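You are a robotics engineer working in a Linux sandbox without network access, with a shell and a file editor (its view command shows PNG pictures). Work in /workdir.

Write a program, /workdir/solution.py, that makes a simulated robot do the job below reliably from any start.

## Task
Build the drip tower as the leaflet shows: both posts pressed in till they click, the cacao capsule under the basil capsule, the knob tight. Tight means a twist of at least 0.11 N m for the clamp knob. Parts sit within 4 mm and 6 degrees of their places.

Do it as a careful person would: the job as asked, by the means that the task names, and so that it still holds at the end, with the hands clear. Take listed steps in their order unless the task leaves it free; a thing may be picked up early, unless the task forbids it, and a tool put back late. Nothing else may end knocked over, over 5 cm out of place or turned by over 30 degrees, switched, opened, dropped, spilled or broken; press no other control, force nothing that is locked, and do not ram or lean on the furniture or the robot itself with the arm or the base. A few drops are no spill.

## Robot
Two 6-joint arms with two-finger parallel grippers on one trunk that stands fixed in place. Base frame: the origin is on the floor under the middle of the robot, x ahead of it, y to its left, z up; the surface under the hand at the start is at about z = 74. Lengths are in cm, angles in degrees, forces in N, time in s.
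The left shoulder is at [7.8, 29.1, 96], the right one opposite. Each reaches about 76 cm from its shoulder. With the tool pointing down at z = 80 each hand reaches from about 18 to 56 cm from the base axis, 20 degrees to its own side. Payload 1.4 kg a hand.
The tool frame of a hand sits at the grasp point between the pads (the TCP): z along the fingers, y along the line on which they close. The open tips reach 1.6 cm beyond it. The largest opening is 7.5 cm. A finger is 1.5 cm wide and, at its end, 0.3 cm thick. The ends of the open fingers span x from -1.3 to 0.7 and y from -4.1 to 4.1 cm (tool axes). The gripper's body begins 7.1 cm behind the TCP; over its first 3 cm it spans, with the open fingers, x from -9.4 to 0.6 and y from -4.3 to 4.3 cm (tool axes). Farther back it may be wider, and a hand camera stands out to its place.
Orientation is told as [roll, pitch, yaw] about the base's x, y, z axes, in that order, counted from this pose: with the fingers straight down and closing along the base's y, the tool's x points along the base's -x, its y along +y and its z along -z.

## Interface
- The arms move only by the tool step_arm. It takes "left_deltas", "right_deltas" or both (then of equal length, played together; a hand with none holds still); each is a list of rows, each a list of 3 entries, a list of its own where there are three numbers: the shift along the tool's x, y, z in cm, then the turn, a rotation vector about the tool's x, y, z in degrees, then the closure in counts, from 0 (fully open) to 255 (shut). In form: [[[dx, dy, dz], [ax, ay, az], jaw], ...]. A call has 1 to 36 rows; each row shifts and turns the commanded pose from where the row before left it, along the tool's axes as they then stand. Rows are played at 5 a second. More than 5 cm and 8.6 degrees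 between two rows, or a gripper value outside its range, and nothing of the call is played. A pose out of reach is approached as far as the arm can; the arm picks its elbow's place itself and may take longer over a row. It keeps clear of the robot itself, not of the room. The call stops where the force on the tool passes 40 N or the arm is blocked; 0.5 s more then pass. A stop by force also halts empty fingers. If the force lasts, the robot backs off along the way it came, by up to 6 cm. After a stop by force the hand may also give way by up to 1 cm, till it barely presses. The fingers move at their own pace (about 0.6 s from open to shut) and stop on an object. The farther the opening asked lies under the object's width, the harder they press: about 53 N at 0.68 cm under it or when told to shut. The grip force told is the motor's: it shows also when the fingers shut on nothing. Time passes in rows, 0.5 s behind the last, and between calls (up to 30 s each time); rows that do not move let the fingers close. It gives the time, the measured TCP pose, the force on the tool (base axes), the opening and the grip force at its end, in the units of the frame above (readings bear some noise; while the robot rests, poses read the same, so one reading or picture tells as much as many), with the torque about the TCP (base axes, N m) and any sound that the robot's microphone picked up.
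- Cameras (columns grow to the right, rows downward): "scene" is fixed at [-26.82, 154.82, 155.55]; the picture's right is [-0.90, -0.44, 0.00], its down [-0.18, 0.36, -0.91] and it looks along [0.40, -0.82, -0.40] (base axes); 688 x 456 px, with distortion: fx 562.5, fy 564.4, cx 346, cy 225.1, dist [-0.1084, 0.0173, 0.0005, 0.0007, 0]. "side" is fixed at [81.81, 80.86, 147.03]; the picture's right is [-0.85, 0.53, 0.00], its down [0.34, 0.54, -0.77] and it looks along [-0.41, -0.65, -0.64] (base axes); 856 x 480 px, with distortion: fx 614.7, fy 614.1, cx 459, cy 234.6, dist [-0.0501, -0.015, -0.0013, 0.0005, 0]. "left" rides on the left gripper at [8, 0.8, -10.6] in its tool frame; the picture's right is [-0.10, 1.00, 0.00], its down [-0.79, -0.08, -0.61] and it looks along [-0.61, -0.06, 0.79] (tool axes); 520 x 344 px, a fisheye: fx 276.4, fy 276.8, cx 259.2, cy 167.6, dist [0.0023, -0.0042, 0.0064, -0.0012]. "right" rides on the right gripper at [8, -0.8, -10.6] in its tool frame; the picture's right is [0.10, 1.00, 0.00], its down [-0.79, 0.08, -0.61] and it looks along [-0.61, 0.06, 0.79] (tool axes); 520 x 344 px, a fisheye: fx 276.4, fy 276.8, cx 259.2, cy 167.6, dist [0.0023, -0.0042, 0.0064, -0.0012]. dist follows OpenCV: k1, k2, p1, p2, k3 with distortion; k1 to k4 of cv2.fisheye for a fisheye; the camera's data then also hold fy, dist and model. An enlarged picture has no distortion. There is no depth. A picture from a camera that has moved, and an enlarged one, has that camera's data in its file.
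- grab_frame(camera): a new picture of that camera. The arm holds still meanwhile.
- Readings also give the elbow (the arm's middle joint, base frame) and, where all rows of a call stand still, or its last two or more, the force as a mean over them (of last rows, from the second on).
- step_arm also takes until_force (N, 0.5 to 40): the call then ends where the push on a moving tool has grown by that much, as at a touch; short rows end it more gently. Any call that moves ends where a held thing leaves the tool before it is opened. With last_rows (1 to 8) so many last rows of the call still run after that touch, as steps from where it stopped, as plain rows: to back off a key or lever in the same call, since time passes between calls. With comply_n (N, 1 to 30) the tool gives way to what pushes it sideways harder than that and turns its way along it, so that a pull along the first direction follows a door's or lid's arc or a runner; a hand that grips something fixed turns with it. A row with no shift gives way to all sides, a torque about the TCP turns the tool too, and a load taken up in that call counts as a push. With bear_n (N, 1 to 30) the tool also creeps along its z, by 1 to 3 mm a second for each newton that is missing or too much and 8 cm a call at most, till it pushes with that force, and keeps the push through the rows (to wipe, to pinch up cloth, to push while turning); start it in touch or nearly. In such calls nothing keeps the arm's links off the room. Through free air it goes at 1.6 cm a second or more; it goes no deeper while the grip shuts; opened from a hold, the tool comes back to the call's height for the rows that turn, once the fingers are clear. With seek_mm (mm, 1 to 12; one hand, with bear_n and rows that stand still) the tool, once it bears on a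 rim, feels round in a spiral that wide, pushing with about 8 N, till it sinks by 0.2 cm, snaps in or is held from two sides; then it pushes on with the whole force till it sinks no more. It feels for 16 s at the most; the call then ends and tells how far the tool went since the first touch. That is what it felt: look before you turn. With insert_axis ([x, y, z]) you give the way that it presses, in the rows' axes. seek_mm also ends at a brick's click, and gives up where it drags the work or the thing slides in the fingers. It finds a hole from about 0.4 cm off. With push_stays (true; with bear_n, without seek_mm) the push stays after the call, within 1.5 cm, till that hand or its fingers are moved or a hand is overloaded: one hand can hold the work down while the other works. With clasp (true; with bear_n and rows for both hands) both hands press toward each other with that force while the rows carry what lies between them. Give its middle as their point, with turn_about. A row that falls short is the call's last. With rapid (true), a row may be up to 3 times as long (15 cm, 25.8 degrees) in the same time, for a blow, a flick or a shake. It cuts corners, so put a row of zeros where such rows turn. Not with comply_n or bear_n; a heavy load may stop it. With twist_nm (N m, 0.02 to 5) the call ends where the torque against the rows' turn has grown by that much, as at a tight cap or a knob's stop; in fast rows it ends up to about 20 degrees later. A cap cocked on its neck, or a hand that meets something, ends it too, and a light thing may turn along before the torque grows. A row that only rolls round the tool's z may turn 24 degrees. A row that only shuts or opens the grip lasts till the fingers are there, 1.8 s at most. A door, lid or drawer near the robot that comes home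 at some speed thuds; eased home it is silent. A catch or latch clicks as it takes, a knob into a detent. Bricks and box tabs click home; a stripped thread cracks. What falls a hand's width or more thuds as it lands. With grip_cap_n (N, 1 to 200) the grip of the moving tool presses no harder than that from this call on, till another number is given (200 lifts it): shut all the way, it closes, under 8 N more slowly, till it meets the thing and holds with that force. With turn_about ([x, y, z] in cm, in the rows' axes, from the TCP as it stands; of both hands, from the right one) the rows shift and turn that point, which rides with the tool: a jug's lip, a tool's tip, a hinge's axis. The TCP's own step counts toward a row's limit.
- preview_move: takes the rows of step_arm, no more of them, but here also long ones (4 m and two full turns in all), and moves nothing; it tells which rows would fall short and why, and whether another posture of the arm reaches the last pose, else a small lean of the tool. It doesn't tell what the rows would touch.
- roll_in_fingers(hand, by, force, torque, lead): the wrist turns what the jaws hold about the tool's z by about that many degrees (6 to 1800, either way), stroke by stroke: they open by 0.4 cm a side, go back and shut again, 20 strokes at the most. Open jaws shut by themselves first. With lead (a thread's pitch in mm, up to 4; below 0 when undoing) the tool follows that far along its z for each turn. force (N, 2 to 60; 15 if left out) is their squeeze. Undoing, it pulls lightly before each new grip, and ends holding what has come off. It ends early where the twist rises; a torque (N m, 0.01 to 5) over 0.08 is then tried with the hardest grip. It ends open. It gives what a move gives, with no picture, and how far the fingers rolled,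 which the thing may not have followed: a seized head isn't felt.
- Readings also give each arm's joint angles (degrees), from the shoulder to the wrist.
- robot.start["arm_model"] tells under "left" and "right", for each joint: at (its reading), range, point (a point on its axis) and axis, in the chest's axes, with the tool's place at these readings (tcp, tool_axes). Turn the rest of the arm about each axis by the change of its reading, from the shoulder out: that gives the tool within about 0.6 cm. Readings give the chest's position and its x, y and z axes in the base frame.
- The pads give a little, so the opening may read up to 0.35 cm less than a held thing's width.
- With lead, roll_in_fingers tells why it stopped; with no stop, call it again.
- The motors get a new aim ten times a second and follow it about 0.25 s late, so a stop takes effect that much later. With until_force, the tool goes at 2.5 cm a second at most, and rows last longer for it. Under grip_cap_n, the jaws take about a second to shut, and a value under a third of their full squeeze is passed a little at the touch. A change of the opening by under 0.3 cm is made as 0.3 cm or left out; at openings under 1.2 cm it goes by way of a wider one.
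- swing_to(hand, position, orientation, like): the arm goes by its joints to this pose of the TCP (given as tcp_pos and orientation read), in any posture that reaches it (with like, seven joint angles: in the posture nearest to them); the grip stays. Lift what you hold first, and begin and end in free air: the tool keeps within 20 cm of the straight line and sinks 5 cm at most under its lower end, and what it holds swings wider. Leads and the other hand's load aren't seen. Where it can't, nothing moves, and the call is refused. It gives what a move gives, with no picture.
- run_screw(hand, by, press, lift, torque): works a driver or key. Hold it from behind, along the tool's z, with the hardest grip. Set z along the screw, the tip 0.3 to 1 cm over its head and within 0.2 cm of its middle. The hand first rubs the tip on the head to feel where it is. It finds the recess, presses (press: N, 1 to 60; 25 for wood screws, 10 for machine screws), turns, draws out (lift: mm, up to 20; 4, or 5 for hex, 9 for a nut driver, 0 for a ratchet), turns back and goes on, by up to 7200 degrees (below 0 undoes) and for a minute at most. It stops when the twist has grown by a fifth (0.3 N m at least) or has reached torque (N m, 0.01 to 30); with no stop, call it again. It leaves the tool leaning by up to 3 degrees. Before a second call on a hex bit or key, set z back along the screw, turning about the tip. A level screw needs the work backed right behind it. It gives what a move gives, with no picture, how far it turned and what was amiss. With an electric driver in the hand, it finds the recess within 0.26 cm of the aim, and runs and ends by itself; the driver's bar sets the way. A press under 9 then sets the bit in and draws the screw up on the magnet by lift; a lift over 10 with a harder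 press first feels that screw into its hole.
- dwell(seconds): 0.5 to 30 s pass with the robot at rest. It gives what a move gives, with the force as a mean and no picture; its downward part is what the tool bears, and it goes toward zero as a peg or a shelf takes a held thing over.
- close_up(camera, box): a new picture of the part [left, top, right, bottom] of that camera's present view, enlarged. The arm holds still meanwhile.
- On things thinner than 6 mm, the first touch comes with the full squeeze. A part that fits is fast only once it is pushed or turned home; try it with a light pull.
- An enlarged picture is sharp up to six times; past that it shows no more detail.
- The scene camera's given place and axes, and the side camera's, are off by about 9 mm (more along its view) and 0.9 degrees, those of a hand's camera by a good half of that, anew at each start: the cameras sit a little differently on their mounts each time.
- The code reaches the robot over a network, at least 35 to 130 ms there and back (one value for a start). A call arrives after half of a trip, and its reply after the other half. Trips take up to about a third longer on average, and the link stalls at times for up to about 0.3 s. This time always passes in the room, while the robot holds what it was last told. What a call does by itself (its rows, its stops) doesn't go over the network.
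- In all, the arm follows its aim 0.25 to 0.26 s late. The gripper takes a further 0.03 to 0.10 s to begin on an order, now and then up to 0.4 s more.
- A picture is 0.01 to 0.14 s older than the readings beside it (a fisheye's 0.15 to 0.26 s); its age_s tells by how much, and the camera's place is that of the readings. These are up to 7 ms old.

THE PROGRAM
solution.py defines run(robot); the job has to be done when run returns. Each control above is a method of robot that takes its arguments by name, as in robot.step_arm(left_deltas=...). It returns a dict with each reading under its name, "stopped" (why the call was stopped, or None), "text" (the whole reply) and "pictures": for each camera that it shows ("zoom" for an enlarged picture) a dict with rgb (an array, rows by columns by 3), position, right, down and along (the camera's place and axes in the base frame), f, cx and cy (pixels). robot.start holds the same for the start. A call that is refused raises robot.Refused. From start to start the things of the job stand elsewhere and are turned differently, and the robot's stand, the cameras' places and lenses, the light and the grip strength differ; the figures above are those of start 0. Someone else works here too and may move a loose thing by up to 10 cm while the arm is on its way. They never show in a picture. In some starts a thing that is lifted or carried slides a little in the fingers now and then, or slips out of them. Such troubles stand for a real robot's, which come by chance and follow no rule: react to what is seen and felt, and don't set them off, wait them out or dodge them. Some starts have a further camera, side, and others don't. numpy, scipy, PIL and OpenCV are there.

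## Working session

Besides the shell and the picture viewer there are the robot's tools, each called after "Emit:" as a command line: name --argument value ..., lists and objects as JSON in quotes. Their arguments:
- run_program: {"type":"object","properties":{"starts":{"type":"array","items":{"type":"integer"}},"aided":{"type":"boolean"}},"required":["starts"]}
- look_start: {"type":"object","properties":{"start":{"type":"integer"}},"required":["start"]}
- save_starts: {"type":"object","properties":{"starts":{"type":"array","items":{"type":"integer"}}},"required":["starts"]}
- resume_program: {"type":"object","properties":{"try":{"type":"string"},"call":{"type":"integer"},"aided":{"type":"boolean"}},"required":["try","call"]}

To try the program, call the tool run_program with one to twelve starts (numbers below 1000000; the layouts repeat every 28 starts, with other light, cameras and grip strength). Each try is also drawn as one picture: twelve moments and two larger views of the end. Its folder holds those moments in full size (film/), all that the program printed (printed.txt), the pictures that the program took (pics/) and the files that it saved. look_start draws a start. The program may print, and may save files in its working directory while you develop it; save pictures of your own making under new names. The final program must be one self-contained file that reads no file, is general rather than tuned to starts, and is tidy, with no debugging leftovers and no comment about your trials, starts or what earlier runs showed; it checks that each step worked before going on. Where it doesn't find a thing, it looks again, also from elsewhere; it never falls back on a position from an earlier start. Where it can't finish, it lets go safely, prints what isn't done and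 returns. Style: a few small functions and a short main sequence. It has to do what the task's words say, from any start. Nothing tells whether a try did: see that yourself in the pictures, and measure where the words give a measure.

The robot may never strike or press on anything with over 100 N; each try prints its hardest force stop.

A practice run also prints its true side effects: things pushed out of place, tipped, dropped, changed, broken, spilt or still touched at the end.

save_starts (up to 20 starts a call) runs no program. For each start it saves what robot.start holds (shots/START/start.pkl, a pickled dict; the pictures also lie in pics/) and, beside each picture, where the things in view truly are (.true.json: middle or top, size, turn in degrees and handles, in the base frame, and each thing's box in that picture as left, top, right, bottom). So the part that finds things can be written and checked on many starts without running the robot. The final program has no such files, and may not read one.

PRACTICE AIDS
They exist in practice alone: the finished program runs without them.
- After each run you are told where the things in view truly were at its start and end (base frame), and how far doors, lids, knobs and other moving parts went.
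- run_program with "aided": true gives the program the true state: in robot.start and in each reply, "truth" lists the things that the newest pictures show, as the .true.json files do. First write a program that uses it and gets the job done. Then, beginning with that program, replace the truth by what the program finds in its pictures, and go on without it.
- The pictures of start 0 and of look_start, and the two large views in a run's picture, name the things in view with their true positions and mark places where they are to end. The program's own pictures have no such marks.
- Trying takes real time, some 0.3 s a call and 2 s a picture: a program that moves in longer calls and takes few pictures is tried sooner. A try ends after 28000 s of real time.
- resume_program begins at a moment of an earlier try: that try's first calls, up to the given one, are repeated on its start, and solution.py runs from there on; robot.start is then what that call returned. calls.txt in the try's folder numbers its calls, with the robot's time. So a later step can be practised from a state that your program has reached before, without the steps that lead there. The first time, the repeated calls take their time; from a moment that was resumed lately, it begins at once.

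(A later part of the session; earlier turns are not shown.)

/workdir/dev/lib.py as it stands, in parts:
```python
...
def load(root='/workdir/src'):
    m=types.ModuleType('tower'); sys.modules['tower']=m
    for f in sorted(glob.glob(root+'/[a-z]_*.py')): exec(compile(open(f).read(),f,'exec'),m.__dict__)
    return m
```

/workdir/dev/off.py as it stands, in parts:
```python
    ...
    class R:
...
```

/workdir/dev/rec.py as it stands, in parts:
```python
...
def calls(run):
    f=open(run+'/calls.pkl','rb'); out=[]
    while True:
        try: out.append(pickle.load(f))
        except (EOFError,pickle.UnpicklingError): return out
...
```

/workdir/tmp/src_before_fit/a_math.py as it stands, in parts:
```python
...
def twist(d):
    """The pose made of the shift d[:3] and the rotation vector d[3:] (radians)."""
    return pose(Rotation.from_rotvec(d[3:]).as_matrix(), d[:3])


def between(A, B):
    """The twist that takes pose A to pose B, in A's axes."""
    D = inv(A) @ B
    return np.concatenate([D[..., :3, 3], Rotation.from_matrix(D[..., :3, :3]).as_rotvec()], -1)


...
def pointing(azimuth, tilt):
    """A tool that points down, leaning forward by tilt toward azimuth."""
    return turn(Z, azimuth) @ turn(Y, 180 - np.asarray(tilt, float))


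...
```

```bash
cd /workdir; cat dev/harness.py dev/x_knob.py dev/dry.py dev/lg dev/ed.py dev/lib.py dev/rec.py dev/view.py solution.py
```

```text
"""dev: runs the src program with a trace and checkpoints"""
import os; os.environ['OMP_NUM_THREADS']=os.environ['OPENBLAS_NUM_THREADS']='1'
import sys,glob,pickle,time,traceback,json,shutil,re,numpy as np
import lib,rec
np.set_printoptions(precision=2,suppress=True,linewidth=220,legacy='1.25')
CFG=json.load(open('/workdir/dev/cfg.json'))
def save(sc,path):
    R=sc.arms[0].robot
    for a in sc.arms: a.robot=None
    pickle.dump(sc,open(path,'wb'))
    for a in sc.arms: a.robot=R
def restore(m,path,robot):
    sc=pickle.load(open(path,'rb'))
    for a in sc.arms: a.robot=robot
    for t in sc.things.values(): t.shape=m.SHAPES[t.name]
    return sc
def instrument(m,robot,S,out,checkpoints=True):
    def say(*a): print(f"{robot.n+S['n0']:4d}",' '*S['depth'],*a,file=out,flush=True); S['t']=robot.last.get('t',S['t'])
    m.say=say
    def short(x):
        if isinstance(x,(m.Thing,m.Arm,m.Step)): return x.name
        if isinstance(x,m.Grasp): return f'{x.arm.name} tilt{180-m.lean(x.T):.0f} cost{x.cost:.1f}'
        if isinstance(x,float): return f'{x:.2f}'
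        return ''
    def trace(owner,name,after=None,before=None,quiet=False):
        if not hasattr(owner,name): return
        f=getattr(owner,name)
        def w(*a,**k):
            if before: before(*a)
            if not quiet: say(name,*filter(None,map(short,a)))
            S['depth']+=1
            try: r=f(*a,**k)
            except m.Trouble as e:
                if not getattr(e,'told',0): say('!!',type(e).__name__,e); e.told=1
                raise
            finally: S['depth']-=1
            try:
                if after: after(r,*a,**(k if name=='slide' else {}))
            except Exception as e: say('trace error',name,repr(e))
            return r
        setattr(owner,name,w)
    def ck(sc,*a):
        if not any(x.held for x in sc.arms) and S['depth']==0:
            if 't' not in robot.last: sc.arms[0].rest(.5)
            if checkpoints: save(sc,f"ck_{robot.n+S['n0']}_{robot.last['t']:.1f}.pkl")
    def true(th):
        t=robot.truth.get(th.name)
        return f"true {t['centre']} yaw{t['yaw']} tilt{t['tilt']} z{t['foot_top_z']}" if t and CFG.get('truth') else ''
    def on_look(r,arm,p,rad,first=()): say(' look',arm.name,*[f'{t.name.split()[-1][:4]}:{f.score:.2f}/{f.count}' for t,f in r.items() if f.count>=10 or t in first])
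    def on_play(r,arm,*a):
        extra=[l for l in r['text'].split('\n') if not re.match(r'(t:|left|right|chest)',l)]
        if extra: say(' TEXT',extra)
    def on_slide(r,arm,T,step=1,load=0):
        if np.any(load): say(' push',m.between(arm.pose,T)*[1,1,1,57,57,57],'F',r[arm.name+'_wrist_force'],'w',arm.width,f'z {arm.pose[2,3]:.2f}',(f'foot {arm.held.pose[:3,3]} lean {m.lean(arm.held.pose):.1f}' if arm.held else ''))
    def on_seated(r,sc,st):
        th=sc[st.name]; d=m.inv(m.seat(sc,st))@th.pose; say(' seated',th.name,d[:3,3],f'lean {m.lean(d):.1f} yaw {m.heading(d):.1f} z {th.pose[2,3]:.2f}',true(th))
    def on_learn(r,sc,*a): say('missing',[t.name for t in sc.things.values() if not t.known],'leaning',[(t.name,round(m.lean(t.T))) for t in sc.known() if m.lean(t.T)>4])
    for n in('bring_base_nearer','build_in'): trace(m,n,before=ck)
    for n in('search','set_aside','put_down','insert','press_home','screw_tight','let_go','line_up','pull_nearer'): trace(m,n)
    trace(m,'take',after=lambda r,th,g:say(' held',f'w {g.arm.width} f {g.arm.squeeze}',m.between(m.inv(g.T),th.T)*[1,1,1,57,57,57]))
    trace(m,'drag',after=lambda r,a,b,h,w:say(' base',b.pose[:2,3],f'{m.heading(b.pose):.0f}','wanted',w[-1],true(b)))
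    trace(m,'lower',after=lambda r,a,P,*x:say(f' lowered to {r:.2f}',(a.held.pose-P)[:2,3],true(a.held)),quiet=True)
    trace(m.Arm,'wiggle',after=lambda r,a,*x:say(f' wiggle -> z {a.pose[2,3]:.2f}',a.held.pose[:3,3]),quiet=True)
    trace(m.Arm,'drop_to',before=lambda a,T,tip:S.update(d=m.apply(T,tip)-m.apply(a.pose,tip),k=robot.n),after=lambda r,a,T,tip:say(' drop',S['d'],'x',robot.n-S['k'],'->',m.apply(T,tip)-m.apply(a.pose,tip)),quiet=True)
    trace(m,'look',after=on_look,quiet=True); trace(m,'check_seated',after=on_seated,quiet=True); trace(m,'learn_scene',after=on_learn,quiet=True)
    looks=open(S.get('looks','looks.pkl'),'wb')
    def on_watch(r,sc,arm,p,things):
        if p is S.get('snap'):
            back=m.inv(arm.camera); pickle.dump(dict(n=robot.n+S['n0'],i=robot.n,arm=arm.name,poses={t.name:back@t.pose for t in sc.known()},held={t.name for t in sc.known() if t.holder},
                arms=[(a is arm,a.width,back@a.pose,back@a.frames(a.q)[1:3]) for a in sc.arms],fits={t.name:(f.score,f.count) for t,f in r.items()}),looks); looks.flush()
    trace(m.Arm,'snap',after=lambda r,*a:S.update(snap=r.picture),quiet=True); trace(m.Scene,'watch',after=on_watch,quiet=True)
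    trace(m.Arm,'play',after=on_play,quiet=True); trace(m.Arm,'slide',after=on_slide,quiet=True)
def begin(m,robot,S):
    if not robot.start['t']:
        sc=m.Scene(); [m.Arm(robot,sc,n) for n in('left','right')]; return sc
    dt=lambda f:abs(float(f.split('_')[-1][:-4])-robot.start['t'])
    for f in sorted([f for f in sorted(glob.glob("/workdir/runs/*/ck_*.pkl"),reverse=True) if dt(f)<10],key=lambda f:round(dt(f))):
        sc=restore(m,f,robot); q=[a.q for a in sc.arms]
        for a in sc.arms: a.read(robot.start)
        if np.abs(np.subtract(q,[a.q for a in sc.arms])).max()<1: S['n0']=int(os.path.basename(f).split('_')[1]); return sc
    raise SystemExit('no checkpoint')
def job(m,sc):
    if not sc[m.BASE].known: m.explore(sc)
    m.build(sc)
def run(robot):
    shutil.copytree('/workdir/src','src',dirs_exist_ok=True); m=lib.load(os.path.abspath('src')); robot=rec.Recorder(robot); S=dict(depth=0,n0=0,t=0); t0=time.time()
    sc=begin(m,robot,S); instrument(m,robot,S,open('log.txt','w'))
    if CFG.get('stop'): m.LEAFLET[:]=m.LEAFLET[:CFG['stop']]
    try:
        if CFG.get('extra'): exec(open('/workdir/dev/'+CFG['extra']).read(),{**m.__dict__,'sc':sc,'robot':robot,'m':m})
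        else: job(m,sc)
        print('finished')
    except Exception as e: m.say(traceback.format_exc()); print('ended:',repr(e))
    print(len(sc.built),'built; calls',robot.n,f'wall {time.time()-t0:.0f} cpu {time.process_time():.0f}'); save(sc,'end.pkl')
say=m.say
step=[s for s in LEAFLET if s.name==KNOB][0]; knob=sc[KNOB]
ways = ways_to_take(sc, knob, GRIPS[KNOB][1], sc.furniture([knob]))
ways=[w for w in ways if 38<180-lean(w.T)<47]
grasp = plan_transfer(sc, knob, ways, seat(sc, step), 3.5); arm=grasp.arm
m.take(knob, grasp); m.FIRM.pop(KNOB)
sc_step=step._replace(z=step.z+.7,entry=.45)
P=m.insert(arm,sc_step); arm.other.park()
def tr():
    t=robot.truth[KNOB]; return f"true yaw {t['yaw']} z {t['foot_top_z']} {t['centre']} tilt {t['tilt']} { {k:v for k,v in t.items() if k not in('name','yaw','foot_top_z','centre','tilt','box','size')} }"
hold=inv(knob.T); K=knob.pose
angles=np.arange(-180,180,2.); q=arm.joints_for(K@turn(Z,angles)@hold); ok=angles[joint_room(q)>8]; lo,hi=ok.min(),ok.max(); say('range',lo,hi)
knob.put(K,np.zeros(6),like=knob); knob.known=False
def sweep(a,b,z,load,rate=6,**o):
    u=a+(b-a)*eased(abs(b-a)/rate); T=shift(z=z)@K@turn(Z,u)@hold; q=arm.reach(T)
    q0=arm.q; L=[]
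    for x in q: arm.q=x; L.append(arm.load(K[:3,3],(0,0,-load)))
    arm.q=q0
    try: r=arm.play(q+np.array(L),**o)
    except Trouble as e: say('STOP',e); r=robot.last
    d=between(T[-1]@inv(hold),arm.pose@inv(hold)); say(f'{a:.0f}->{b:.0f}',d*[1,1,1,57,57,57],'M',r[arm.name+'_moment'],'F',r[arm.name+'_wrist_force'],'w',arm.width,arm.squeeze,tr()); return r['stopped']
a=0; z=0; stops=0
for k in range(30):
    s=sweep(a,lo,z,3,twist_nm=.15); stops+=bool(s)
    now=heading(inv(K)@arm.pose@inv(hold)); z=robot.truth[KNOB]['foot_top_z'][0]-100.8
    arm.relax(); arm.set_opening(4.4)
    if stops>=4: break
    sweep(now,hi,z,0); a=hi; arm.grip(15)
arm.slide(arm.pose@shift(z=-7)); arm.snap(); say(tr())
"""planning only: perfect robot, no vision"""
from off import *
import traceback
class Fake:
    def __init__(s,start): s.start=start; s.n=0
def setup(n):
    st=pickle.load(open(f'/workdir/shots/{n}/start.pkl','rb')); sc=Scene(); R=Fake(st); arms=[Arm(R,sc,k) for k in('left','right')]; tr=truth(n)
    for k,t in tr.items():
        T=tpose(t)
        if k==RESERVOIR and t['tilt']>5:
            near=min((x for x in tr if x!=k),key=lambda x:norm(np.subtract(tr[x]['centre'],t['centre']))); d=np.subtract(tr[near]['centre'],t['centre'])
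            W=turn(Z,np.degrees(np.arctan2(d[1],d[0])) if t['tilt']<50 else 200)@turn(Y,t['tilt']); T=shift(*(np.array(t['centre'])-apply(W,SHAPES[k].bounds[0]))[:2],74-apply(W,SHAPES[k].skin)[:,2].min())@W
        sc[k].put(T,np.zeros(6))
    d=np.subtract(tr[NEEDLE]['centre'],tr[LONG_POST]['centre'])
    sc[POST_RACK].put(shift(*tr[SHORT_POST]['centre'][:2],74)@turn(Z,np.degrees(np.arctan2(d[1],d[0]))),np.zeros(6))
    sc[FUNNEL_RACK].put(shift(*tr[FUNNEL]['centre'][:2],74)@turn(Z,tr[FUNNEL]['yaw']),np.zeros(6))
    for a in arms: a.q=a.command=a.joints_for(a.home)
    return sc
def play(s,path,**k):
    s.robot.n+=1; s.command=path[-1]; s.q=path[-1]-s.bias; s.width=s.opening if s.opening>0 else s.want; return {'text':'heard: snap'}
Arm.play=play
SL=Arm.slide; Arm.slide=lambda s,T,step=1,load=0:SL(s,T,step)
m.sight=lambda *a:None; m.look_from_both_sides=lambda *a:True
out=[]
m.check_seated=lambda sc,st:sc[st.name].put(seat(sc,st),np.zeros(6))
PD=m.put_down
m.put_down=lambda a,t,P:(PD(a,t,P),t.put(shift(z=74-apply(t.pose,t.shape.skin)[:,2].min())@t.pose,np.zeros(6)))
m.lower=lambda a,P,up,d:(a.slide(P@inv(a.held.T)),0)[1]
def wrapf(name,f):
    g=getattr(m,name)
    def w(*a,**k): f(*a,**k); return g(*a,**k)
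    setattr(m,name,w)
def ft(th,g):
    g.arm.want=g.width; out.append(f"{th.name.split()[0 if th.name in(CACAO,BASIL,LONG_POST,SHORT_POST,SMALL_ARM,LARGE_ARM) else -1][:5]}:{g.arm.name[0]}{180-lean(g.T):.0f}({g.cost:.0f})")
wrapf('take',ft); wrapf('put_down',lambda a,t,P:out.append(f'>({P[0,3]:.0f},{P[1,3]:.0f})')); wrapf('drag',lambda a,b,h,w:(setattr(a,'want',2.8),out.append(f'drag:{a.name[0]}{180-lean(h):.0f}x{len(w)}')))
if __name__=='__main__':
  for n in map(int,sys.argv[1:]):
    sc=setup(n); out.clear(); t=time.time()
    try:
        m.persist(sc,lambda:base_is_near(sc),lambda:m.bring_base_nearer(sc),20); out.append('|')
        for step in LEAFLET: m.persist(sc,lambda:sc[step.name] in sc.built,lambda:m.build_in(sc,step),6)
    except Trouble as e: out.append('FAIL '+str(e)+' @'+'/'.join(f.name for f in traceback.extract_tb(e.__traceback__)[3:]))
    print(n,f'{time.time()-t:.0f}s',*out,flush=True)
#!/bin/bash
# lg RUN [from] [to]: the trace without tracebacks
grep -E '^ *[0-9]+ ' /workdir/runs/$1*/log.txt | awk -v a=${2:-0} -v b=${3:-99999} '$1>=a&&$1<=b' | sed -E 's/ +/ /g; s/\[ /[/g; s/ \]/]/g; s/\b0\./\./g' | cut -c1-${W:-190}
import re
def sub(f,a,b):
    s=open('/workdir/src/'+f).read(); assert s.count(a)==1,(f,a,s.count(a)); open('/workdir/src/'+f,'w').write(s.replace(a,b))
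def func(f,name,new):
    s=open('/workdir/src/'+f).read(); m=re.search(r'^( *)def '+name+r'\(.*?(?=\n\n\1\S|\n\n\n|\Z)',s,re.S|re.M); assert m,name
    open('/workdir/src/'+f,'w').write((s[:m.start()]+new.strip('\n')+('\n' if m.end()==len(s) else '')+s[m.end():]).replace('\n\n\n\n\n','\n\n').replace('\n\n\n\n','\n\n'))
"""dev: load the src modules into one namespace (file names kept for tracebacks)"""
import glob, sys, types, os
def load(root='/workdir/src'):
    m=types.ModuleType('tower'); sys.modules['tower']=m
    for f in sorted(glob.glob(root+'/[a-z]_*.py')): exec(compile(open(f).read(),f,'exec'),m.__dict__)
    return m
"""dev: recorder / replayer of robot replies"""
import pickle, cv2, numpy as np, time, os
def pack(r):
    r=dict(r)
    if r.get('pictures'): r['pictures']={k:{**p,'rgb':cv2.imencode('.png',p['rgb'],[cv2.IMWRITE_PNG_COMPRESSION,1])[1]} for k,p in r['pictures'].items()}
    return r
def unpack(r):
    r=dict(r)
    if r.get('pictures'): r['pictures']={k:{**p,'rgb':cv2.imdecode(p['rgb'],1)} for k,p in r['pictures'].items()}
    return r
class Recorder:
    def __init__(s,robot,path='calls.pkl'):
        s.robot,s.start,s.Refused,s.n,s.last=robot,robot.start,robot.Refused,0,robot.start; s.f=open(path,'wb'); pickle.dump(('start',{},pack(robot.start)),s.f); s.truth={}; s.note(robot.start)
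    def note(s,r):
        for t in r.get('truth') or []: s.truth[t['name']]=t
    def __getattr__(s,name):
        if name.startswith('_'): raise AttributeError(name)
        def call(**kw):
            r=getattr(s.robot,name)(**kw); s.n+=1; s.last=r; s.note(r); pickle.dump((name,kw,pack(r)),s.f); s.f.flush(); return r
        return call
def calls(run):
    f=open(run+'/calls.pkl','rb'); out=[]
    while True:
        try: out.append(pickle.load(f))
        except (EOFError,pickle.UnpicklingError): return out
class End(BaseException): pass
class Replay:
    class Refused(Exception): pass
    def __init__(s,run,n=0,stop=10**9):
        s.log=calls(run); s.start=s.last=unpack(s.log[0][2]); s.n=n; s.stop=min(stop,len(s.log)-1); s.truth={}; s.note(s.start)
    note=Recorder.note
    def __getattr__(s,name):
        if name.startswith('_'): raise AttributeError(name)
        def call(**kw):
            if s.n>=s.stop: raise End('end')
            s.n+=1; k,a,r=s.log[s.n]
            if k!=name: raise End(f'diverged at {s.n}: {k} recorded, {name} asked')
            s.last=unpack(r); s.note(r); return s.last
        return call
"""dev: view.py run call.. : overlays the present shapes on the looks at those calls (RAW=1: no overlay; FIT=name: refit first; K scale; C columns)"""
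import os,sys,glob,cv2,pickle,numpy as np
import harness as H, lib, rec
def folder(run): return glob.glob('/workdir/runs/'+run+'*')[0]
def replay(run,extra=None,src=None,log='/dev/null',looks='/dev/null',at=0,hook=None):
    run=folder(run); m=lib.load(src or run+'/src'); R=rec.Replay(run); S=dict(depth=0,n0=0,t=0,looks=looks)
    if R.start['t']: sc=H.begin(m,R,S)
    if at or not R.start['t']:
        n,f=[c for c in sorted((int(os.path.basename(f).split('_')[1]),f) for f in glob.glob(run+'/ck_*')) if c[0]<=at or not at][-1 if at else 0]
        R.n=n-S['n0']; R.last=R.log[R.n][2]; sc=H.restore(m,f,R)
    H.instrument(m,R,S,open(log,'w'),False)
    if hook: hook(m,sc,lambda:R.n+S['n0'])
    try: exec(open('/workdir/dev/'+extra).read(),{**m.__dict__,'sc':sc,'robot':R,'m':m}) if extra else m.build(sc)
    except (rec.End,m.Trouble) as e: print('replay:',repr(e))
    return m,sc
def looks(m,run,want=None):
    run=folder(run); f=open(run+'/looks.pkl','rb'); L=rec.calls(run); out={}
    while True:
        try: d=pickle.load(f)
        except EOFError: return out
        if want is None or want(d):
            d['picture']=m.as_picture(next(iter(rec.unpack(L[d['i']][2])['pictures'].values()))); out[d['n']]=d
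def screens(m,d,but):
    s=[(m.SHAPES[n],T,.04) for n,T in d['poses'].items() if n!=but]
    for own,w,T,F in d['arms']: s+=[(m.gripper_shape(round(w,1)),T,.12)]+([] if own else [(m.CAMERA_BOOM,T,.12)]+[(a,b,.12) for a,b in zip(m.LIMBS,F)])
    return s
def draw(m,d,k=1,only=None,raw=False,shape=None):
    p=d['picture']; im=cv2.resize((255*(p.rgb[:,:,::-1]/255)**.8).astype(np.uint8),None,fx=k,fy=k,interpolation=cv2.INTER_CUBIC)
    for n,T in () if raw else d['poses'].items():
        if only and n!=only: continue
        sh=shape or m.SHAPES[n]; P,_=m.visible_edges(p,sh,T,screens(m,d,n)+[(sh,T,-.03)])
        for x,y in p.pixels(m.apply(T,P)): cv2.circle(im,(int((x*k+(k-1)/2)*16),int((y*k+(k-1)/2)*16)),18,(255,0,255),-1,cv2.LINE_AA,4)
    cv2.putText(im,str(d['n']),(3,14),0,.5,(255,0,0)); return im
def sheet(ims,cols,path='/workdir/tmp/a.png'):
    h,w=max(i.shape[0] for i in ims),max(i.shape[1] for i in ims); ims=[cv2.copyMakeBorder(i,0,h-i.shape[0],0,w-i.shape[1],0) for i in ims]; ims+=[ims[0]*0]*(-len(ims)%cols)
    cv2.imwrite(path,np.vstack([np.hstack(ims[i:i+cols]) for i in range(0,len(ims),cols)]))
if __name__=='__main__':
    m=lib.load(); want=list(map(int,sys.argv[2:])); D=looks(m,sys.argv[1],lambda d:d['n'] in want)
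    sheet([draw(m,D[n],float(os.environ.get('K',1)),raw=os.environ.get('RAW')) for n in want if n in D],min(len(D),int(os.environ.get('C',3))))
import sys; sys.path.insert(0,'/workdir/dev')
from harness import run
```

View /workdir/start0/pics/000_side.png

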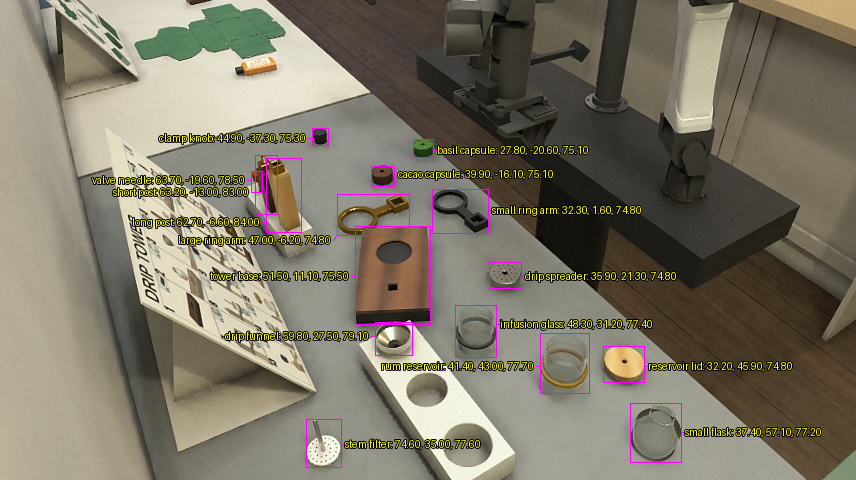

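```bash
cd /workdir; ls runs; dev/lg 020 | grep -v "look\|line_up" | tail -60
```

```text
002_start0
003_start0
004_start0
005_start0
006_start0
007_start0
007_start15
007_start4
008_start4
009_start4
010_start4
011_start0
011_start13
011_start19
011_start5
012_start0
012_start14
013_start1
013_start3
014_start1
015_start1
015_start4
016_start1
016_start4
017_start1
017_start4
018_start1
019_start1
020_start1
 680 push [.18 .01 .2 -.33 .29 -.6] F [1.7, -2.2, 2.2] w 3.08 z 103.43 foot [45.5 -2.27 100.84] lean .4
 680 lowered to .02 [.01 -.02] true [45.3, -3.0, 102.1] yaw-101.0 tilt0 z[100.8, 103.5]
 681 range -54.0 50.0
 682 0->-54 [.03 -. -.07 -.04 .37 .24] M [-.15, -.04, .0] F [-4.0, 1.7, .5] w 3.08 27.1 true yaw -155.0 z [100.8, 103.4] [45.3, -3.0, 102.1] tilt 0 {}
 685 -54->50 [.04 -.14 -.06 -.35 .07 -.37] M [-.02, .03, -.03] F [-3.7, 6.4, -3.2] w 4.38 .0 true yaw -155.0 z [100.8, 103.4] [45.3, -3.0, 102.1] tilt 0 {}
 687 50->-54 [.12 -.05 -.77 .4 .77 -.37] M [.03, -.03, .06] F [-3.4, .4, -.2] w 3.1 10.1 true yaw 101.0 z [100.8, 103.4] [45.3, -3.0, 102.1] tilt 0 {}
 690 -54->50 [.05 -.21 -.31 .23 -.1 -.31] M [.07, .07, -.01] F [5.7, -5.5, 3.6] w 4.4 .0 true yaw 100.0 z [100.8, 103.4] [45.3, -3.0, 102.1] tilt 0 {}
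 692 50->-54 [.16 -.11 -.27 .03 .44 -.16] M [.01, -.05, .03] F [-3.7, 1.0, .2] w 3.1 11.0 true yaw -4.0 z [100.8, 103.4] [45.3, -3.0, 102.1] tilt 0 {}
 695 -54->50 [.07 -.22 -.03 -.05 .04 -.27] M [-.08, -.03, .0] F [-4.5, 6.5, -4.0] w 4.4 .0 true yaw -4.0 z [100.8, 103.4] [45.3, -3.0, 102.1] tilt 0 {}
 697 50->-54 [.16 -.12 -.28 .11 .21 .24] M [.02, .06, .07] F [-1.8, .7, 1.7] w 3.08 10.4 true yaw -107.0 z [100.7, 103.3] [45.3, -3.0, 102.0] tilt 0 {}
 700 -54->50 [.07 -.29 -.03 -.27 .14 -.46] M [-.03, .03, -.01] F [-.8, 1.3, -1.7] w 4.38 .1 true yaw -107.0 z [100.7, 103.3] [45.3, -3.0, 102.0] tilt 0 {}
 702 50->-54 [.22 -.19 -.18 -.15 .19 -.09] M [-.05, .0, .07] F [-4.2, 1.6, -.1] w 3.08 11.5 true yaw 149.0 z [100.7, 103.3] [45.3, -3.0, 102.0] tilt 0 {}
 705 -54->50 [.01 -.24 .01 -.17 .03 -.53] M [-.03, -.02, -.04] F [-1.7, 3.9, -2.2] w 4.38 .0 true yaw 148.0 z [100.7, 103.3] [45.3, -3.0, 102.0] tilt 0 {}
 707 50->-54 [.22 -.12 -.39 .13 .63 -.23] M [-.03, -.07, .03] F [-4.4, 1.6, -.2] w 3.12 11.6 true yaw 44.0 z [100.6, 103.2] [45.3, -3.0, 101.9] tilt 0 {}
 710 -54->50 [.05 -.3 -.04 -.17 .03 -.43] M [-.08, .01, .0] F [-5.4, 6.7, -4.7] w 4.4 .1 true yaw 44.0 z [100.6, 103.2] [45.3, -3.0, 101.9] tilt 0 {}
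 712 50->-54 [.26 -.19 -.34 .13 .63 -.13] M [.04, -.03, .05] F [5.0, -2.9, 4.6] w 3.08 10.5 true yaw -60.0 z [100.6, 103.2] [45.3, -3.0, 101.9] tilt 0 {}
 715 -54->50 [.06 -.3 .05 -.2 .21 -.46] M [-.04, -.01, -.06] F [-4.8, 7.0, -4.5] w 4.38 .1 true yaw -60.0 z [100.6, 103.2] [45.3, -3.0, 101.9] tilt 0 {}
 717 50->-54 [.28 -.2 -.44 -.03 .5 -.53] M [-.02, -.11, .06] F [-4.7, 1.6, -.8] w 3.12 9.7 true yaw -165.0 z [100.6, 103.2] [45.3, -3.0, 101.9] tilt 0 {}
 720 -55->50 [.03 -.43 .02 .2 .08 -.33] M [-.04, -.01, -.03] F [-3.6, 5.2, -2.3] w 4.42 .1 true yaw -166.0 z [100.6, 103.2] [45.3, -3.0, 101.9] tilt 0 {}
 722 50->-54 [.31 -.24 -.41 .23 .82 -.5] M [-.04, -.19, .1] F [-7.0, 3.5, -.2] w 3.12 10.4 true yaw 90.0 z [100.5, 103.1] [45.3, -3.0, 101.8] tilt 0 {}
 725 -55->50 [.05 -.5 .06 -.04 .05 -.47] M [-.02, .03, -.03] F [-2.7, 2.9, -1.5] w 4.4 .1 true yaw 90.0 z [100.5, 103.1] [45.3, -3.0, 101.8] tilt 0 {}
 727 50->-54 [.37 -.26 -.11 -.14 .49 -.29] M [-.07, -.14, .03] F [-4.9, 2.1, .3] w 3.08 14.9 true yaw -15.0 z [100.5, 103.1] [45.3, -3.0, 101.8] tilt 0 {}
 730 -54->50 [.01 -.53 -.02 -.1 .09 -.13] M [-.04, -.05, -.06] F [-4.7, 6.3, -2.8] w 4.38 .0 true yaw -15.0 z [100.5, 103.1] [45.3, -3.0, 101.8] tilt 0 {}
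 732 50->-54 [.41 -.24 -.41 .16 1.05 -.6] M [-.1, -.26, .08] F [-6.8, 2.2, -.1] w 3.12 12.3 true yaw -120.0 z [100.5, 103.1] [45.3, -3.0, 101.8] tilt 0 {}
 735 -55->50 [.25 -.31 -.36 .13 .01 -.04] M [-.02, .0, -.06] F [1.1, -1.0, .7] w 4.4 .1 true yaw -121.0 z [100.5, 103.1] [45.3, -3.0, 101.8] tilt 0 {}
 737 50->-54 [.32 -.25 -.59 -.22 .43 -.29] M [-.01, -.08, .07] F [-6.6, .8, .5] w 3.12 11.3 true yaw 135.0 z [100.4, 103.0] [45.3, -3.0, 101.7] tilt 0 {}
 740 -54->50 [.16 -.3 -.25 .29 -.04 .19] M [-.05, .02, -.03] F [-3.4, 4.3, -2.8] w 4.4 .0 true yaw 135.0 z [100.4, 103.0] [45.3, -3.0, 101.7] tilt 0 {}
 742 50->-54 [.32 -.18 -.58 -.01 .8 -.13] M [-.03, -.16, .06] F [-8.2, 2.2, .7] w 3.1 10.7 true yaw 31.0 z [100.4, 103.0] [45.3, -3.0, 101.7] tilt 0 {}
 745 -54->50 [.35 -.4 -.51 .57 -.19 .25] M [.06, -.02, .02] F [3.6, -5.1, 2.9] w 4.4 .0 true yaw 30.0 z [100.4, 103.0] [45.3, -3.0, 101.7] tilt 0 {}
 747 50->-54 [.41 -.31 -.63 -.07 .56 -.59] M [-.03, -.17, .01] F [-3.3, .5, -.1] w 3.12 12.0 true yaw -75.0 z [100.4, 103.0] [45.3, -3.0, 101.7] tilt 0 {}
 750 -55->50 [.41 -.4 -.21 .33 -.21 .22] M [-.06, .0, .0] F [-4.4, 7.1, -4.1] w 4.4 .0 true yaw -75.0 z [100.4, 103.0] [45.3, -3.0, 101.7] tilt 0 {}
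 752 50->-54 [.47 -.34 -.5 -.15 .5 -.69] M [-.06, -.21, .0] F [-7.5, 3.2, .4] w 3.12 10.4 true yaw 180.0 z [100.3, 102.9] [45.3, -3.0, 101.6] tilt 0 {}
 755 -55->50 [.32 -.49 -.13 -.17 .03 .06] M [-.03, .02, -.03] F [.0, .4, -1.0] w 4.4 .0 true yaw 180.0 z [100.3, 102.9] [45.3, -3.0, 101.6] tilt 0 {}
 757 50->-54 [.44 -.33 -.46 -.23 .6 -.12] M [-.02, -.16, .04] F [-5.7, 1.4, .1] w 3.1 10.2 true yaw 75.0 z [100.3, 102.9] [45.3, -3.0, 101.6] tilt 0 {}
 760 -54->50 [.23 -.56 -.14 .17 -.06 .32] M [-.04, .03, -.05] F [-2.8, 3.4, -2.0] w 4.4 .0 true yaw 75.0 z [100.3, 102.9] [45.3, -3.0, 101.6] tilt 0 {}
 762 50->-54 [.44 -.33 -.62 .01 .92 -.59] M [-.04, -.17, .01] F [-3.7, .3, -1.0] w 3.12 11.5 true yaw -30.0 z [100.2, 102.8] [45.3, -3.0, 101.5] tilt 0 {}
 765 -55->50 [.34 -.53 -.23 .18 -.05 .13] M [-.05, .04, -.06] F [-4.4, 6.5, -3.2] w 4.4 .1 true yaw -31.0 z [100.2, 102.8] [45.3, -3.0, 101.5] tilt 0 {}
 767 50->-54 [.46 -.36 -.47 -.14 .79 -.29] M [.02, -.1, .07] F [-4.2, 1.1, -.3] w 3.12 10.2 true yaw -135.0 z [100.2, 102.8] [45.3, -3.0, 101.5] tilt 0 {}
 770 -54->50 [.28 -.54 -.16 .22 -.11 .29] M [-.03, .0, -.03] F [-4.4, 5.5, -2.1] w 4.42 .1 true yaw -135.0 z [100.2, 102.8] [45.3, -3.0, 101.5] tilt 0 {}
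 772 50->-54 [.47 -.34 -.65 .08 .69 -.4] M [-.07, -.26, .08] F [-7.5, 2.2, .3] w 3.08 14.8 true yaw 120.0 z [100.2, 102.8] [45.3, -3.0, 101.5] tilt 0 {}
 775 -54->50 [.23 -.67 -.16 .1 -.13 .42] M [-.04, .05, -.02] F [-3.0, 4.3, -1.5] w 4.38 .1 true yaw 120.0 z [100.2, 102.8] [45.3, -3.0, 101.5] tilt 0 {}
 777 50->-54 [.52 -.43 -.57 -.46 .7 -.41] M [-.04, -.12, .09] F [-6.7, 2.6, -.3] w 3.12 12.1 true yaw 15.0 z [100.1, 102.7] [45.3, -3.0, 101.4] tilt 0 {}
 780 -54->50 [.3 -.68 -.13 .22 -.11 .29] M [-.03, -.01, -.09] F [-2.9, 5.2, -3.0] w 4.4 .1 true yaw 14.0 z [100.1, 102.7] [45.3, -3.0, 101.4] tilt 0 {}
 782 !! Trouble stopped in row 23 (left hand): the torque grew by the amount asked; the commanded pose is now the measured one
 782 STOP stopped in row 23 (left hand): the torque grew by the amount asked; the commanded pose is now the measured one
 782 50->-54 [.64 -.62 -.43 -.3 .37 -.98] M [.01, -.12, -.03] F [2.3, -1.2, 2.7] w 3.1 14.6 true yaw -91.0 z [100.1, 102.7] [45.3, -3.0, 101.4] tilt 0 {}
 785 -55->50 [.31 -.05 .02 -.01 -.02 .29] M [-.03, -.01, -.05] F [-4.7, 7.4, -5.0] w 4.4 .0 true yaw -91.0 z [100.1, 102.7] [45.3, -3.0, 101.4] tilt 0 {}
 787 !! Trouble stopped in row 7 (left hand): the torque grew by the amount asked; the commanded pose is now the measured one
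 787 STOP stopped in row 7 (left hand): the torque grew by the amount asked; the commanded pose is now the measured one
 787 50->-54 [.24 .23 -.18 -.34 -.34 84.4] M [.09, -.11, -.11] F [-2.2, 3.9, -.7] w 3.1 11.3 true yaw -108.0 z [100.1, 102.7] [45.3, -3.0, 101.4] tilt 0 {}
 790 31->50 [.08 -.01 .05 .03 .23 -.03] M [-.01, -.02, -.04] F [-2.6, 3.5, -2.1] w 4.38 .1 true yaw -108.0 z [100.1, 102.7] [45.3, -3.0, 101.4] tilt 0 {}
 792 !! Trouble stopped in row 3 (left hand): the torque grew by the amount asked; the commanded pose is now the measured one
 792 STOP stopped in row 3 (left hand): the torque grew by the amount asked; the commanded pose is now the measured one
 792 50->-54 [.08 .21 -.14 .01 .01 100.49] M [-.03, -.04, -.09] F [-2.2, 2.0, .3] w 3.08 11.0 true yaw -110.0 z [100.1, 102.7] [45.3, -3.0, 101.4] tilt 0 {}
 795 47->50 [.16 . .29 -.28 .13 .03] M [-.01, .03, -.05] F [.3, .0, -.5] w 4.38 .1 true yaw -110.0 z [100.1, 102.7] [45.3, -3.0, 101.4] tilt 0 {}
 797 !! Trouble stopped in row 3 (left hand): the torque grew by the amount asked; the commanded pose is now the measured one
 797 STOP stopped in row 3 (left hand): the torque grew by the amount asked; the commanded pose is now the measured one
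 797 50->-54 [.13 .25 -.09 -.56 -.28 100.92] M [-.04, -.09, -.1] F [-2.5, 2.5, -.9] w 3.1 11.0 true yaw -111.0 z [100.1, 102.7] [45.3, -3.0, 101.4] tilt 0 {}
 799 !! Trouble the left arm cannot reach that far
 799 Traceback (most recent call last):
```

```bash
cd /workdir/dev; export OMP_NUM_THREADS=1 OPENBLAS_NUM_THREADS=1; cat t14.py; cat > t15.py <<'E'
import lib,rec,numpy as np,glob
m=lib.load(); np.set_printoptions(precision=3,suppress=True)
L=rec.calls('/workdir/runs/020_start1'); n0=643
def integ(f,a,b,mode=0):
    T=np.eye(4)
    for i in range(a-n0,b-n0+1):
        k,kw,r=L[i]
        for d,w,j in kw.get('left_deltas',[]):
            d,w=f(np.array(d),np.array(w)); T=T@m.twist(np.r_[d,np.radians(w)])
    return T
a,b=686,780
r=L[b-n0][2]; R=m.Rotation.from_euler('xyz',r['left_orientation'],degrees=True).as_matrix()@m.pointing(0,0)[:3,:3]
T0=integ(lambda d,w:(d,w),a,b)
for name,f in dict(r2=lambda d,w:(d.round(2),w),r3=lambda d,w:(d.round(3),w),w1=lambda d,w:(d,w.round(1)),w2=lambda d,w:(d,w.round(2)),dead=lambda d,w:(d*(np.linalg.norm(d)>.03),w)).items():
    e=m.between(T0,integ(f,a,b)); print(name,R@e[:3],np.degrees(R@e[3:]))
print(L[687-n0][1]['left_deltas'][:3]); print(L[687-n0][2]['text'])
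E
python t15.py; free -m; nproc
```

```text
from off import *
def P(r,h): return pose(Rotation.from_euler('xyz',r[h+'_orientation'],degrees=True).as_matrix(),r[h+'_tcp_pos'])@pointing(0,0)
L=[]
for run in sys.argv[1:]:
    run,*n=run.split(':'); l=rec.calls(glob.glob('../runs/'+run+'*')[0]); L+=l[bool(L):int(n[0])+1 if n else None]
C={h:P(L[0][2],h) for h in('left','right')}; out={h:[] for h in C}
for i,(k,kw,r) in enumerate(L):
    for h in C:
        if k=='step_arm' and h+'_deltas' in kw:
            for a,b,_ in kw[h+'_deltas']: C[h]=C[h]@twist(np.r_[a,np.radians(b)])
            if r['stopped']: C[h]=P(r,h)
            if len(kw[h+'_deltas'])>9 and r[h+'_finger_force']<1: out[h].append(np.r_[i,(P(r,h)-C[h])[:3,3]])
for h in C:
    o=np.array(out[h]); print(h); 
    for k in range(0,len(o),5): print(o[k:k+5].mean(0),o[k:k+5,1:].std(0))
r2 [ 0.69  -0.402  0.172] [ 0. -0.  0.]
r3 [-0.018  0.029  0.008] [ 0. -0.  0.]
w1 [ 0.028 -0.022 -0.015] [ 0.902 -5.1    4.315]
w2 [ 0.008 -0.005 -0.001] [0.091 0.075 0.284]
dead [ 0.  0. -0.] [ 0. -0.  0.]
[[[1.1980095236122104, 0.20025709963412908, 0.7116921620455923], [1.1760944386174024, 2.1189804762757567, 3.7903325203483136], 255], [[0.024331234522623646, 0.08439177925600916, 0.011498041446206031], [2.066998020036105, -0.06763965764011703, 2.574034239076468], 255], [[0.023051169474292976, 0.08360359417347496, 0.010062855144393978], [2.1869328247780278, -0.06849167376582185, 2.7141067730685386], 255]]
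t: 998.7
left_tcp_pos: [45.65, -2.78, 103.18]
left_orientation: [2.4, -41.6, -95.2]
left_wrist_force: [-3.4, 0.4, -0.2]
left_moment: [0.03, -0.03, 0.06]
left_gripper_width: 3.1
left_finger_force: 10.1
left_joint angles: [32.3, 46.6, 0.0, 30.9, 78.0, 55.1, -54.2]
left_elbow: [23.9, 18.7, 114.1]
right_tcp_pos: [29.6, -46.72, 101.84]
right_orientation: [-0.1, -17.4, -30.7]
right_wrist_force: [-0.4, -0.2, 0.6]
right_moment: [0.0, -0.01, 0.02]
right_gripper_width: 7.48
right_finger_force: 0.1
right_joint angles: [-35.4, -2.1, 0.0, 97.5, 67.3, 88.7, -4.5]
right_elbow: [6.8, -30.61, 122.41]
left joints allow a turn about the tool's z of: [60.0, -10.0]
chest position: [0.01, -0.0, 96.0]
chest axes: [[1.0, 0.0, 0.0], [0.0, 1.0, 0.0], [0.0, 0.0, 1.0]]
               total        used        free      shared  buff/cache   available
Mem:            3984         395        3426          13         388        3589
Swap:              0           0           0
1
```

```bash
cd /workdir/dev; export OMP_NUM_THREADS=1 OPENBLAS_NUM_THREADS=1; cat layouts.py off.py; ./lg 017_start1 207 286 | grep -v "look\|line_up" | head -70
```

```text
from parts0 import *
import json,glob
def truth(s):
    th={}
    for f in glob.glob(f'/workdir/shots/{s}/pics/*.true.json'):
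        for t in json.load(open(f))['things']: th[t['name']]=t
    return th
if __name__=='__main__':
  S=shapes(pickle.load(open('ba.pkl','rb'))[0]); ims=[]; k=3.6
  for s in range(20):
    B=bodies(truth(s)); im=np.full((int(72*k),int(125*k),3),235,np.uint8); px=lambda X:np.c_[(68-X[:,1])*k,(86-X[:,0])*k].astype(np.int32)
    for x in(20,30,40,50,60,70,80): cv2.line(im,*map(tuple,px(np.array([[x,70],[x,-60]])).tolist()),(215,215,215))
    cv2.line(im,*map(tuple,px(np.array([[10,0],[90,0]])).tolist()),(215,215,215))
    for y in(30,-30): cv2.circle(im,tuple(px(np.array([[6,y]]))[0].tolist()),int(48*k),(200,170,120))
    for n in list(S)[::-1]:
        P=apply(B[n],S[n].P); c={'tower base':(40,90,170),'basil capsule':(0,160,0),'large ring arm':(0,170,220),'rum reservoir':(0,170,220),'small flask':(200,120,0),'stem filter':(200,0,200)}.get(n,(90,90,90))
        for u in px(P): cv2.circle(im,tuple(u.tolist()),1,c,-1)
    cv2.putText(im,str(s),(4,16),0,.6,(0,0,255),2); im[-1]=0; im[:,-1]=0; ims.append(im)
  cv2.imwrite('../tmp/a.png',np.vstack([np.hstack(ims[i:i+4]) for i in range(0,20,4)]))
import sys,time,pickle,glob; sys.path.insert(0,'/workdir/dev')
import lib,rec,numpy as np,cv2,json
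np.set_printoptions(precision=2,suppress=True,linewidth=200)
m=lib.load(); globals().update({k:v for k,v in m.__dict__.items() if not k.startswith('__')})
def truth(s):
    th={}
    for f in glob.glob(f'/workdir/shots/{s}/pics/*.true.json'):
        for t in json.load(open(f))['things']: th[t['name']]=t
    return th
def tpose(t):
    T=shift(*t['centre'][:2],t['foot_top_z'][0])@turn(Z,t['yaw'])
    return T@shift({SMALL_ARM:-5.2,LARGE_ARM:-5.35}.get(t['name'],0))
def load_views(run):
    log=rec.calls(run)
    class R:
        start=rec.unpack(log[0][2])
        def grab_frame(**k): return R.r
        close_up=grab_frame
    sc=Scene(); arms={n:Arm(R,sc,n) for n in('left','right')}; whole=[]; enl=[]
    for k,a,r in log[1:]:
        if k=='step_arm':
            for x in sc.arms: x.read(r)
        else: R.r=rec.unpack(r); (whole if k=='grab_frame' else enl).append(arms[a['camera']].snap())
    return sc,whole,enl,{t['name']:t for t in R.start['truth']}
def overlay(sc,view,k=1,things=None,gam=.8):
    with view:
        p=view.picture; im=cv2.resize((255*(p.rgb[:,:,::-1]/255)**gam).astype(np.uint8),None,fx=k,fy=k,interpolation=cv2.INTER_CUBIC)
        for t in things or sc.known():
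            T=inv(view.arm.camera)@t.pose; P,_=visible_edges(p,t.shape,T,sc.screens(view.arm,[t])+[(t.shape,T,-.03)])
            for x,y in p.pixels(apply(T,P)): cv2.circle(im,(int((x*k+(k-1)/2)*16),int((y*k+(k-1)/2)*16)),14,(255,0,255),-1,cv2.LINE_AA,4)
    return im
def sheet(ims,cols,path='/workdir/tmp/a.png'):
    h,w=max(i.shape[0] for i in ims),max(i.shape[1] for i in ims); ims=[cv2.copyMakeBorder(i,0,h-i.shape[0],0,w-i.shape[1],0) for i in ims]; ims+=[ims[0]*0]*(-len(ims)%cols)
    cv2.imwrite(path,np.vstack([np.hstack(ims[i:i+cols]) for i in range(0,len(ims),cols)]))
 207 build_in drip funnel
 207 take drip funnel left tilt45 cost3.4
 219 held w 4.8 f 16.5 [-.06 .09 .62 .59 .13 -.11]
 219 insert left drip funnel
 227 drop [.04 .05 -.71] x 2 -> [-.06 -.01 -.02]
 232 lowered to -.03 [.09 -.12] effort [-.3 .7 -4.75] true [37.0, -4.2, 83.6] yaw-113.0 tilt0 z[82.0, 85.1]
 232 let_go left 4.90
 233 push [. . . . . .] miss [-. .06 .06 .04 -.2 -.07] eff [-.43 1.38 -.99] F [-1.4, .6, -1.1] w 4.8 z 84.84
 238 seated drip funnel [-.04 .04 -.01] lean .4 yaw 59.8 z 82.00 true [37.0, -4.1, 83.5] yaw-113.0 tilt0 z[82.0, 85.1]
 239 build_in long post
 239 take long post right tilt35 cost2.2
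 252 held w 2.76 f 53.6 [. .09 .55 .27 .25 -.02]
 252 insert right long post
 261 drop [.56 .41 -.42] x 3 -> [-.01 -.02 -.07]
 265 drop [.11 -.1 -.04] x 1 -> [.01 .01 .12]
 272 drop [.09 -.03 .1] x 4 -> [.03 .04 -.02]
 277 drop [.12 -.01 .02] x 2 -> [.02 -.05 .08]
 279 wiggle at z 86.65
 280 -> z 86.64
 280 lowered to 1.83 [.06 -.02] effort [-.95 -2.14 -8.19] true [45.3, -2.9, 84.4] yaw-82.0 tilt1 z[76.7, 92.0]
```

```bash
cd /workdir/dev; export OMP_NUM_THREADS=1 OPENBLAS_NUM_THREADS=1; ./lg 018_start1 0 372 | grep -v "look\|line_up" | head -50; python layouts.py
```

```text
 239 build_in long post
 239 take long post right tilt35 cost2.2
 252 held w 2.76 f 53.7 [.02 -.07 .24 -.08 .16 -.01]
 252 insert right long post
 259 drop [.55 .42 -.38] x 1 -> [.03 . .03]
 263 drop [.21 -.12 .07] x 1 -> [-.01 -.01 .02]
 267 drop [.06 -.06 .02] x 1 -> [-.04 -.01 -.11]
 277 push [.16 .06 .25 -.07 .03 .12] F [-4.1, -2.7, 3.4] w 2.76 z 85.23 foot [45.48 -2.36 75.05] lean .1
 277 lowered to .11 [. -.08] true [45.3, -3.0, 82.6] yaw-83.0 tilt0 z[75.0, 90.2]
 277 press_home right
 278 push [-.21 -. -.04 .17 -.28 .43] F [-.6, -.2, 10.8] w 2.76 z 85.07 foot [45.28 -2.4 74.9] lean .3
 279 TEXT ['heard: snap']
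 279 push [-.1 -.01 -.08 .01 . .17] F [-.3, 1.1, 14.2] w 2.76 z 84.95 foot [45.25 -2.42 74.78] lean .4
 279 let_go right 2.70
 285 seated long post [-.01 .02 .04] lean .2 yaw 90.2 z 74.98 true [45.3, -3.0, 82.5] yaw-82.0 tilt0 z[74.9, 90.1]
 286 build_in small ring arm
 286 take small ring arm right tilt25 cost1.7
 299 held w 1.7 f 50.2 [.21 . -.04 -.16 -.46 .2]
 299 insert right small ring arm
 306 drop [.08 .1 -.64] x 1 -> [-.05 .01 -.06]
 315 push [.12 .1 .24 -.03 -.11 .2] F [-2.0, -.9, 1.8] w 1.7 z 90.24 foot [45.51 -2.34 88.51] lean .2
 315 lowered to -.05 [.02 -.09] true [40.2, -3.7, 89.3] yaw-172.0 tilt1 z[88.4, 90.2]
 315 let_go right 1.70
 321 seated small ring arm [-.02 .03 .03] lean 1.5 yaw .1 z 88.57 true [40.1, -3.7, 89.2] yaw-172.0 tilt2 z[88.2, 90.2]
 322 build_in short post
 322 take short post right tilt40 cost2.7
 335 held w 2.72 f 53.3 [-.07 -.12 -.04 -.24 .6 .03]
 335 insert right short post
 344 drop [.26 .39 -.07] x 3 -> [-.06 .02 .1]
 348 drop [.12 -.04 .16] x 1 -> [-.01 .05 -.03]
 354 push [. .08 .03 .36 .17 .09] F [1.3, 1.8, .3] w 2.72 z 99.14 foot [45.48 -2.32 89.76] lean .4
 359 push [.03 .04 .05 .28 .07 .26] F [-1.1, .6, .1] w 2.72 z 97.69 foot [45.47 -2.3 88.31] lean .2
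 361 push [.15 .11 .19 .22 .36 .17] F [-3.5, -3.1, -2.0] w 2.72 z 97.66 foot [45.53 -2.36 88.29] lean .5
 361 lowered to .12 [.06 -.09] true [45.2, -3.0, 94.8] yaw-82.0 tilt1 z[88.2, 101.4]
 361 press_home right
 362 push [-.22 .02 -.03 .44 -.18 .32] F [-.4, -.1, 10.5] w 2.72 z 97.49 foot [45.36 -2.39 88.12] lean .4
 363 push [-.07 .08 -.05 .14 -.09 .32] F [-.5, -.4, 12.9] w 2.72 z 97.41 foot [45.34 -2.49 88.04] lean .3
 364 push [-.15 .08 .03 .07 -. -.16] F [.6, 2.1, 15.9] w 2.72 z 97.34 foot [45.21 -2.56 87.96] lean .4
 365 TEXT ['heard: snap']
 365 push [-.06 .03 -.15 .16 .2 .07] F [.5, 1.2, 16.8] w 2.72 z 97.18 foot [45.3 -2.57 87.81] lean .6
 365 let_go right 2.70
 371 seated short post [-.04 -.01 -.02] lean .3 yaw 90.9 z 88.15 true [45.3, -3.0, 94.7] yaw-82.0 tilt0 z[88.1, 101.2]
 372 build_in infusion glass
 372 take infusion glass left tilt25 cost1.4
```

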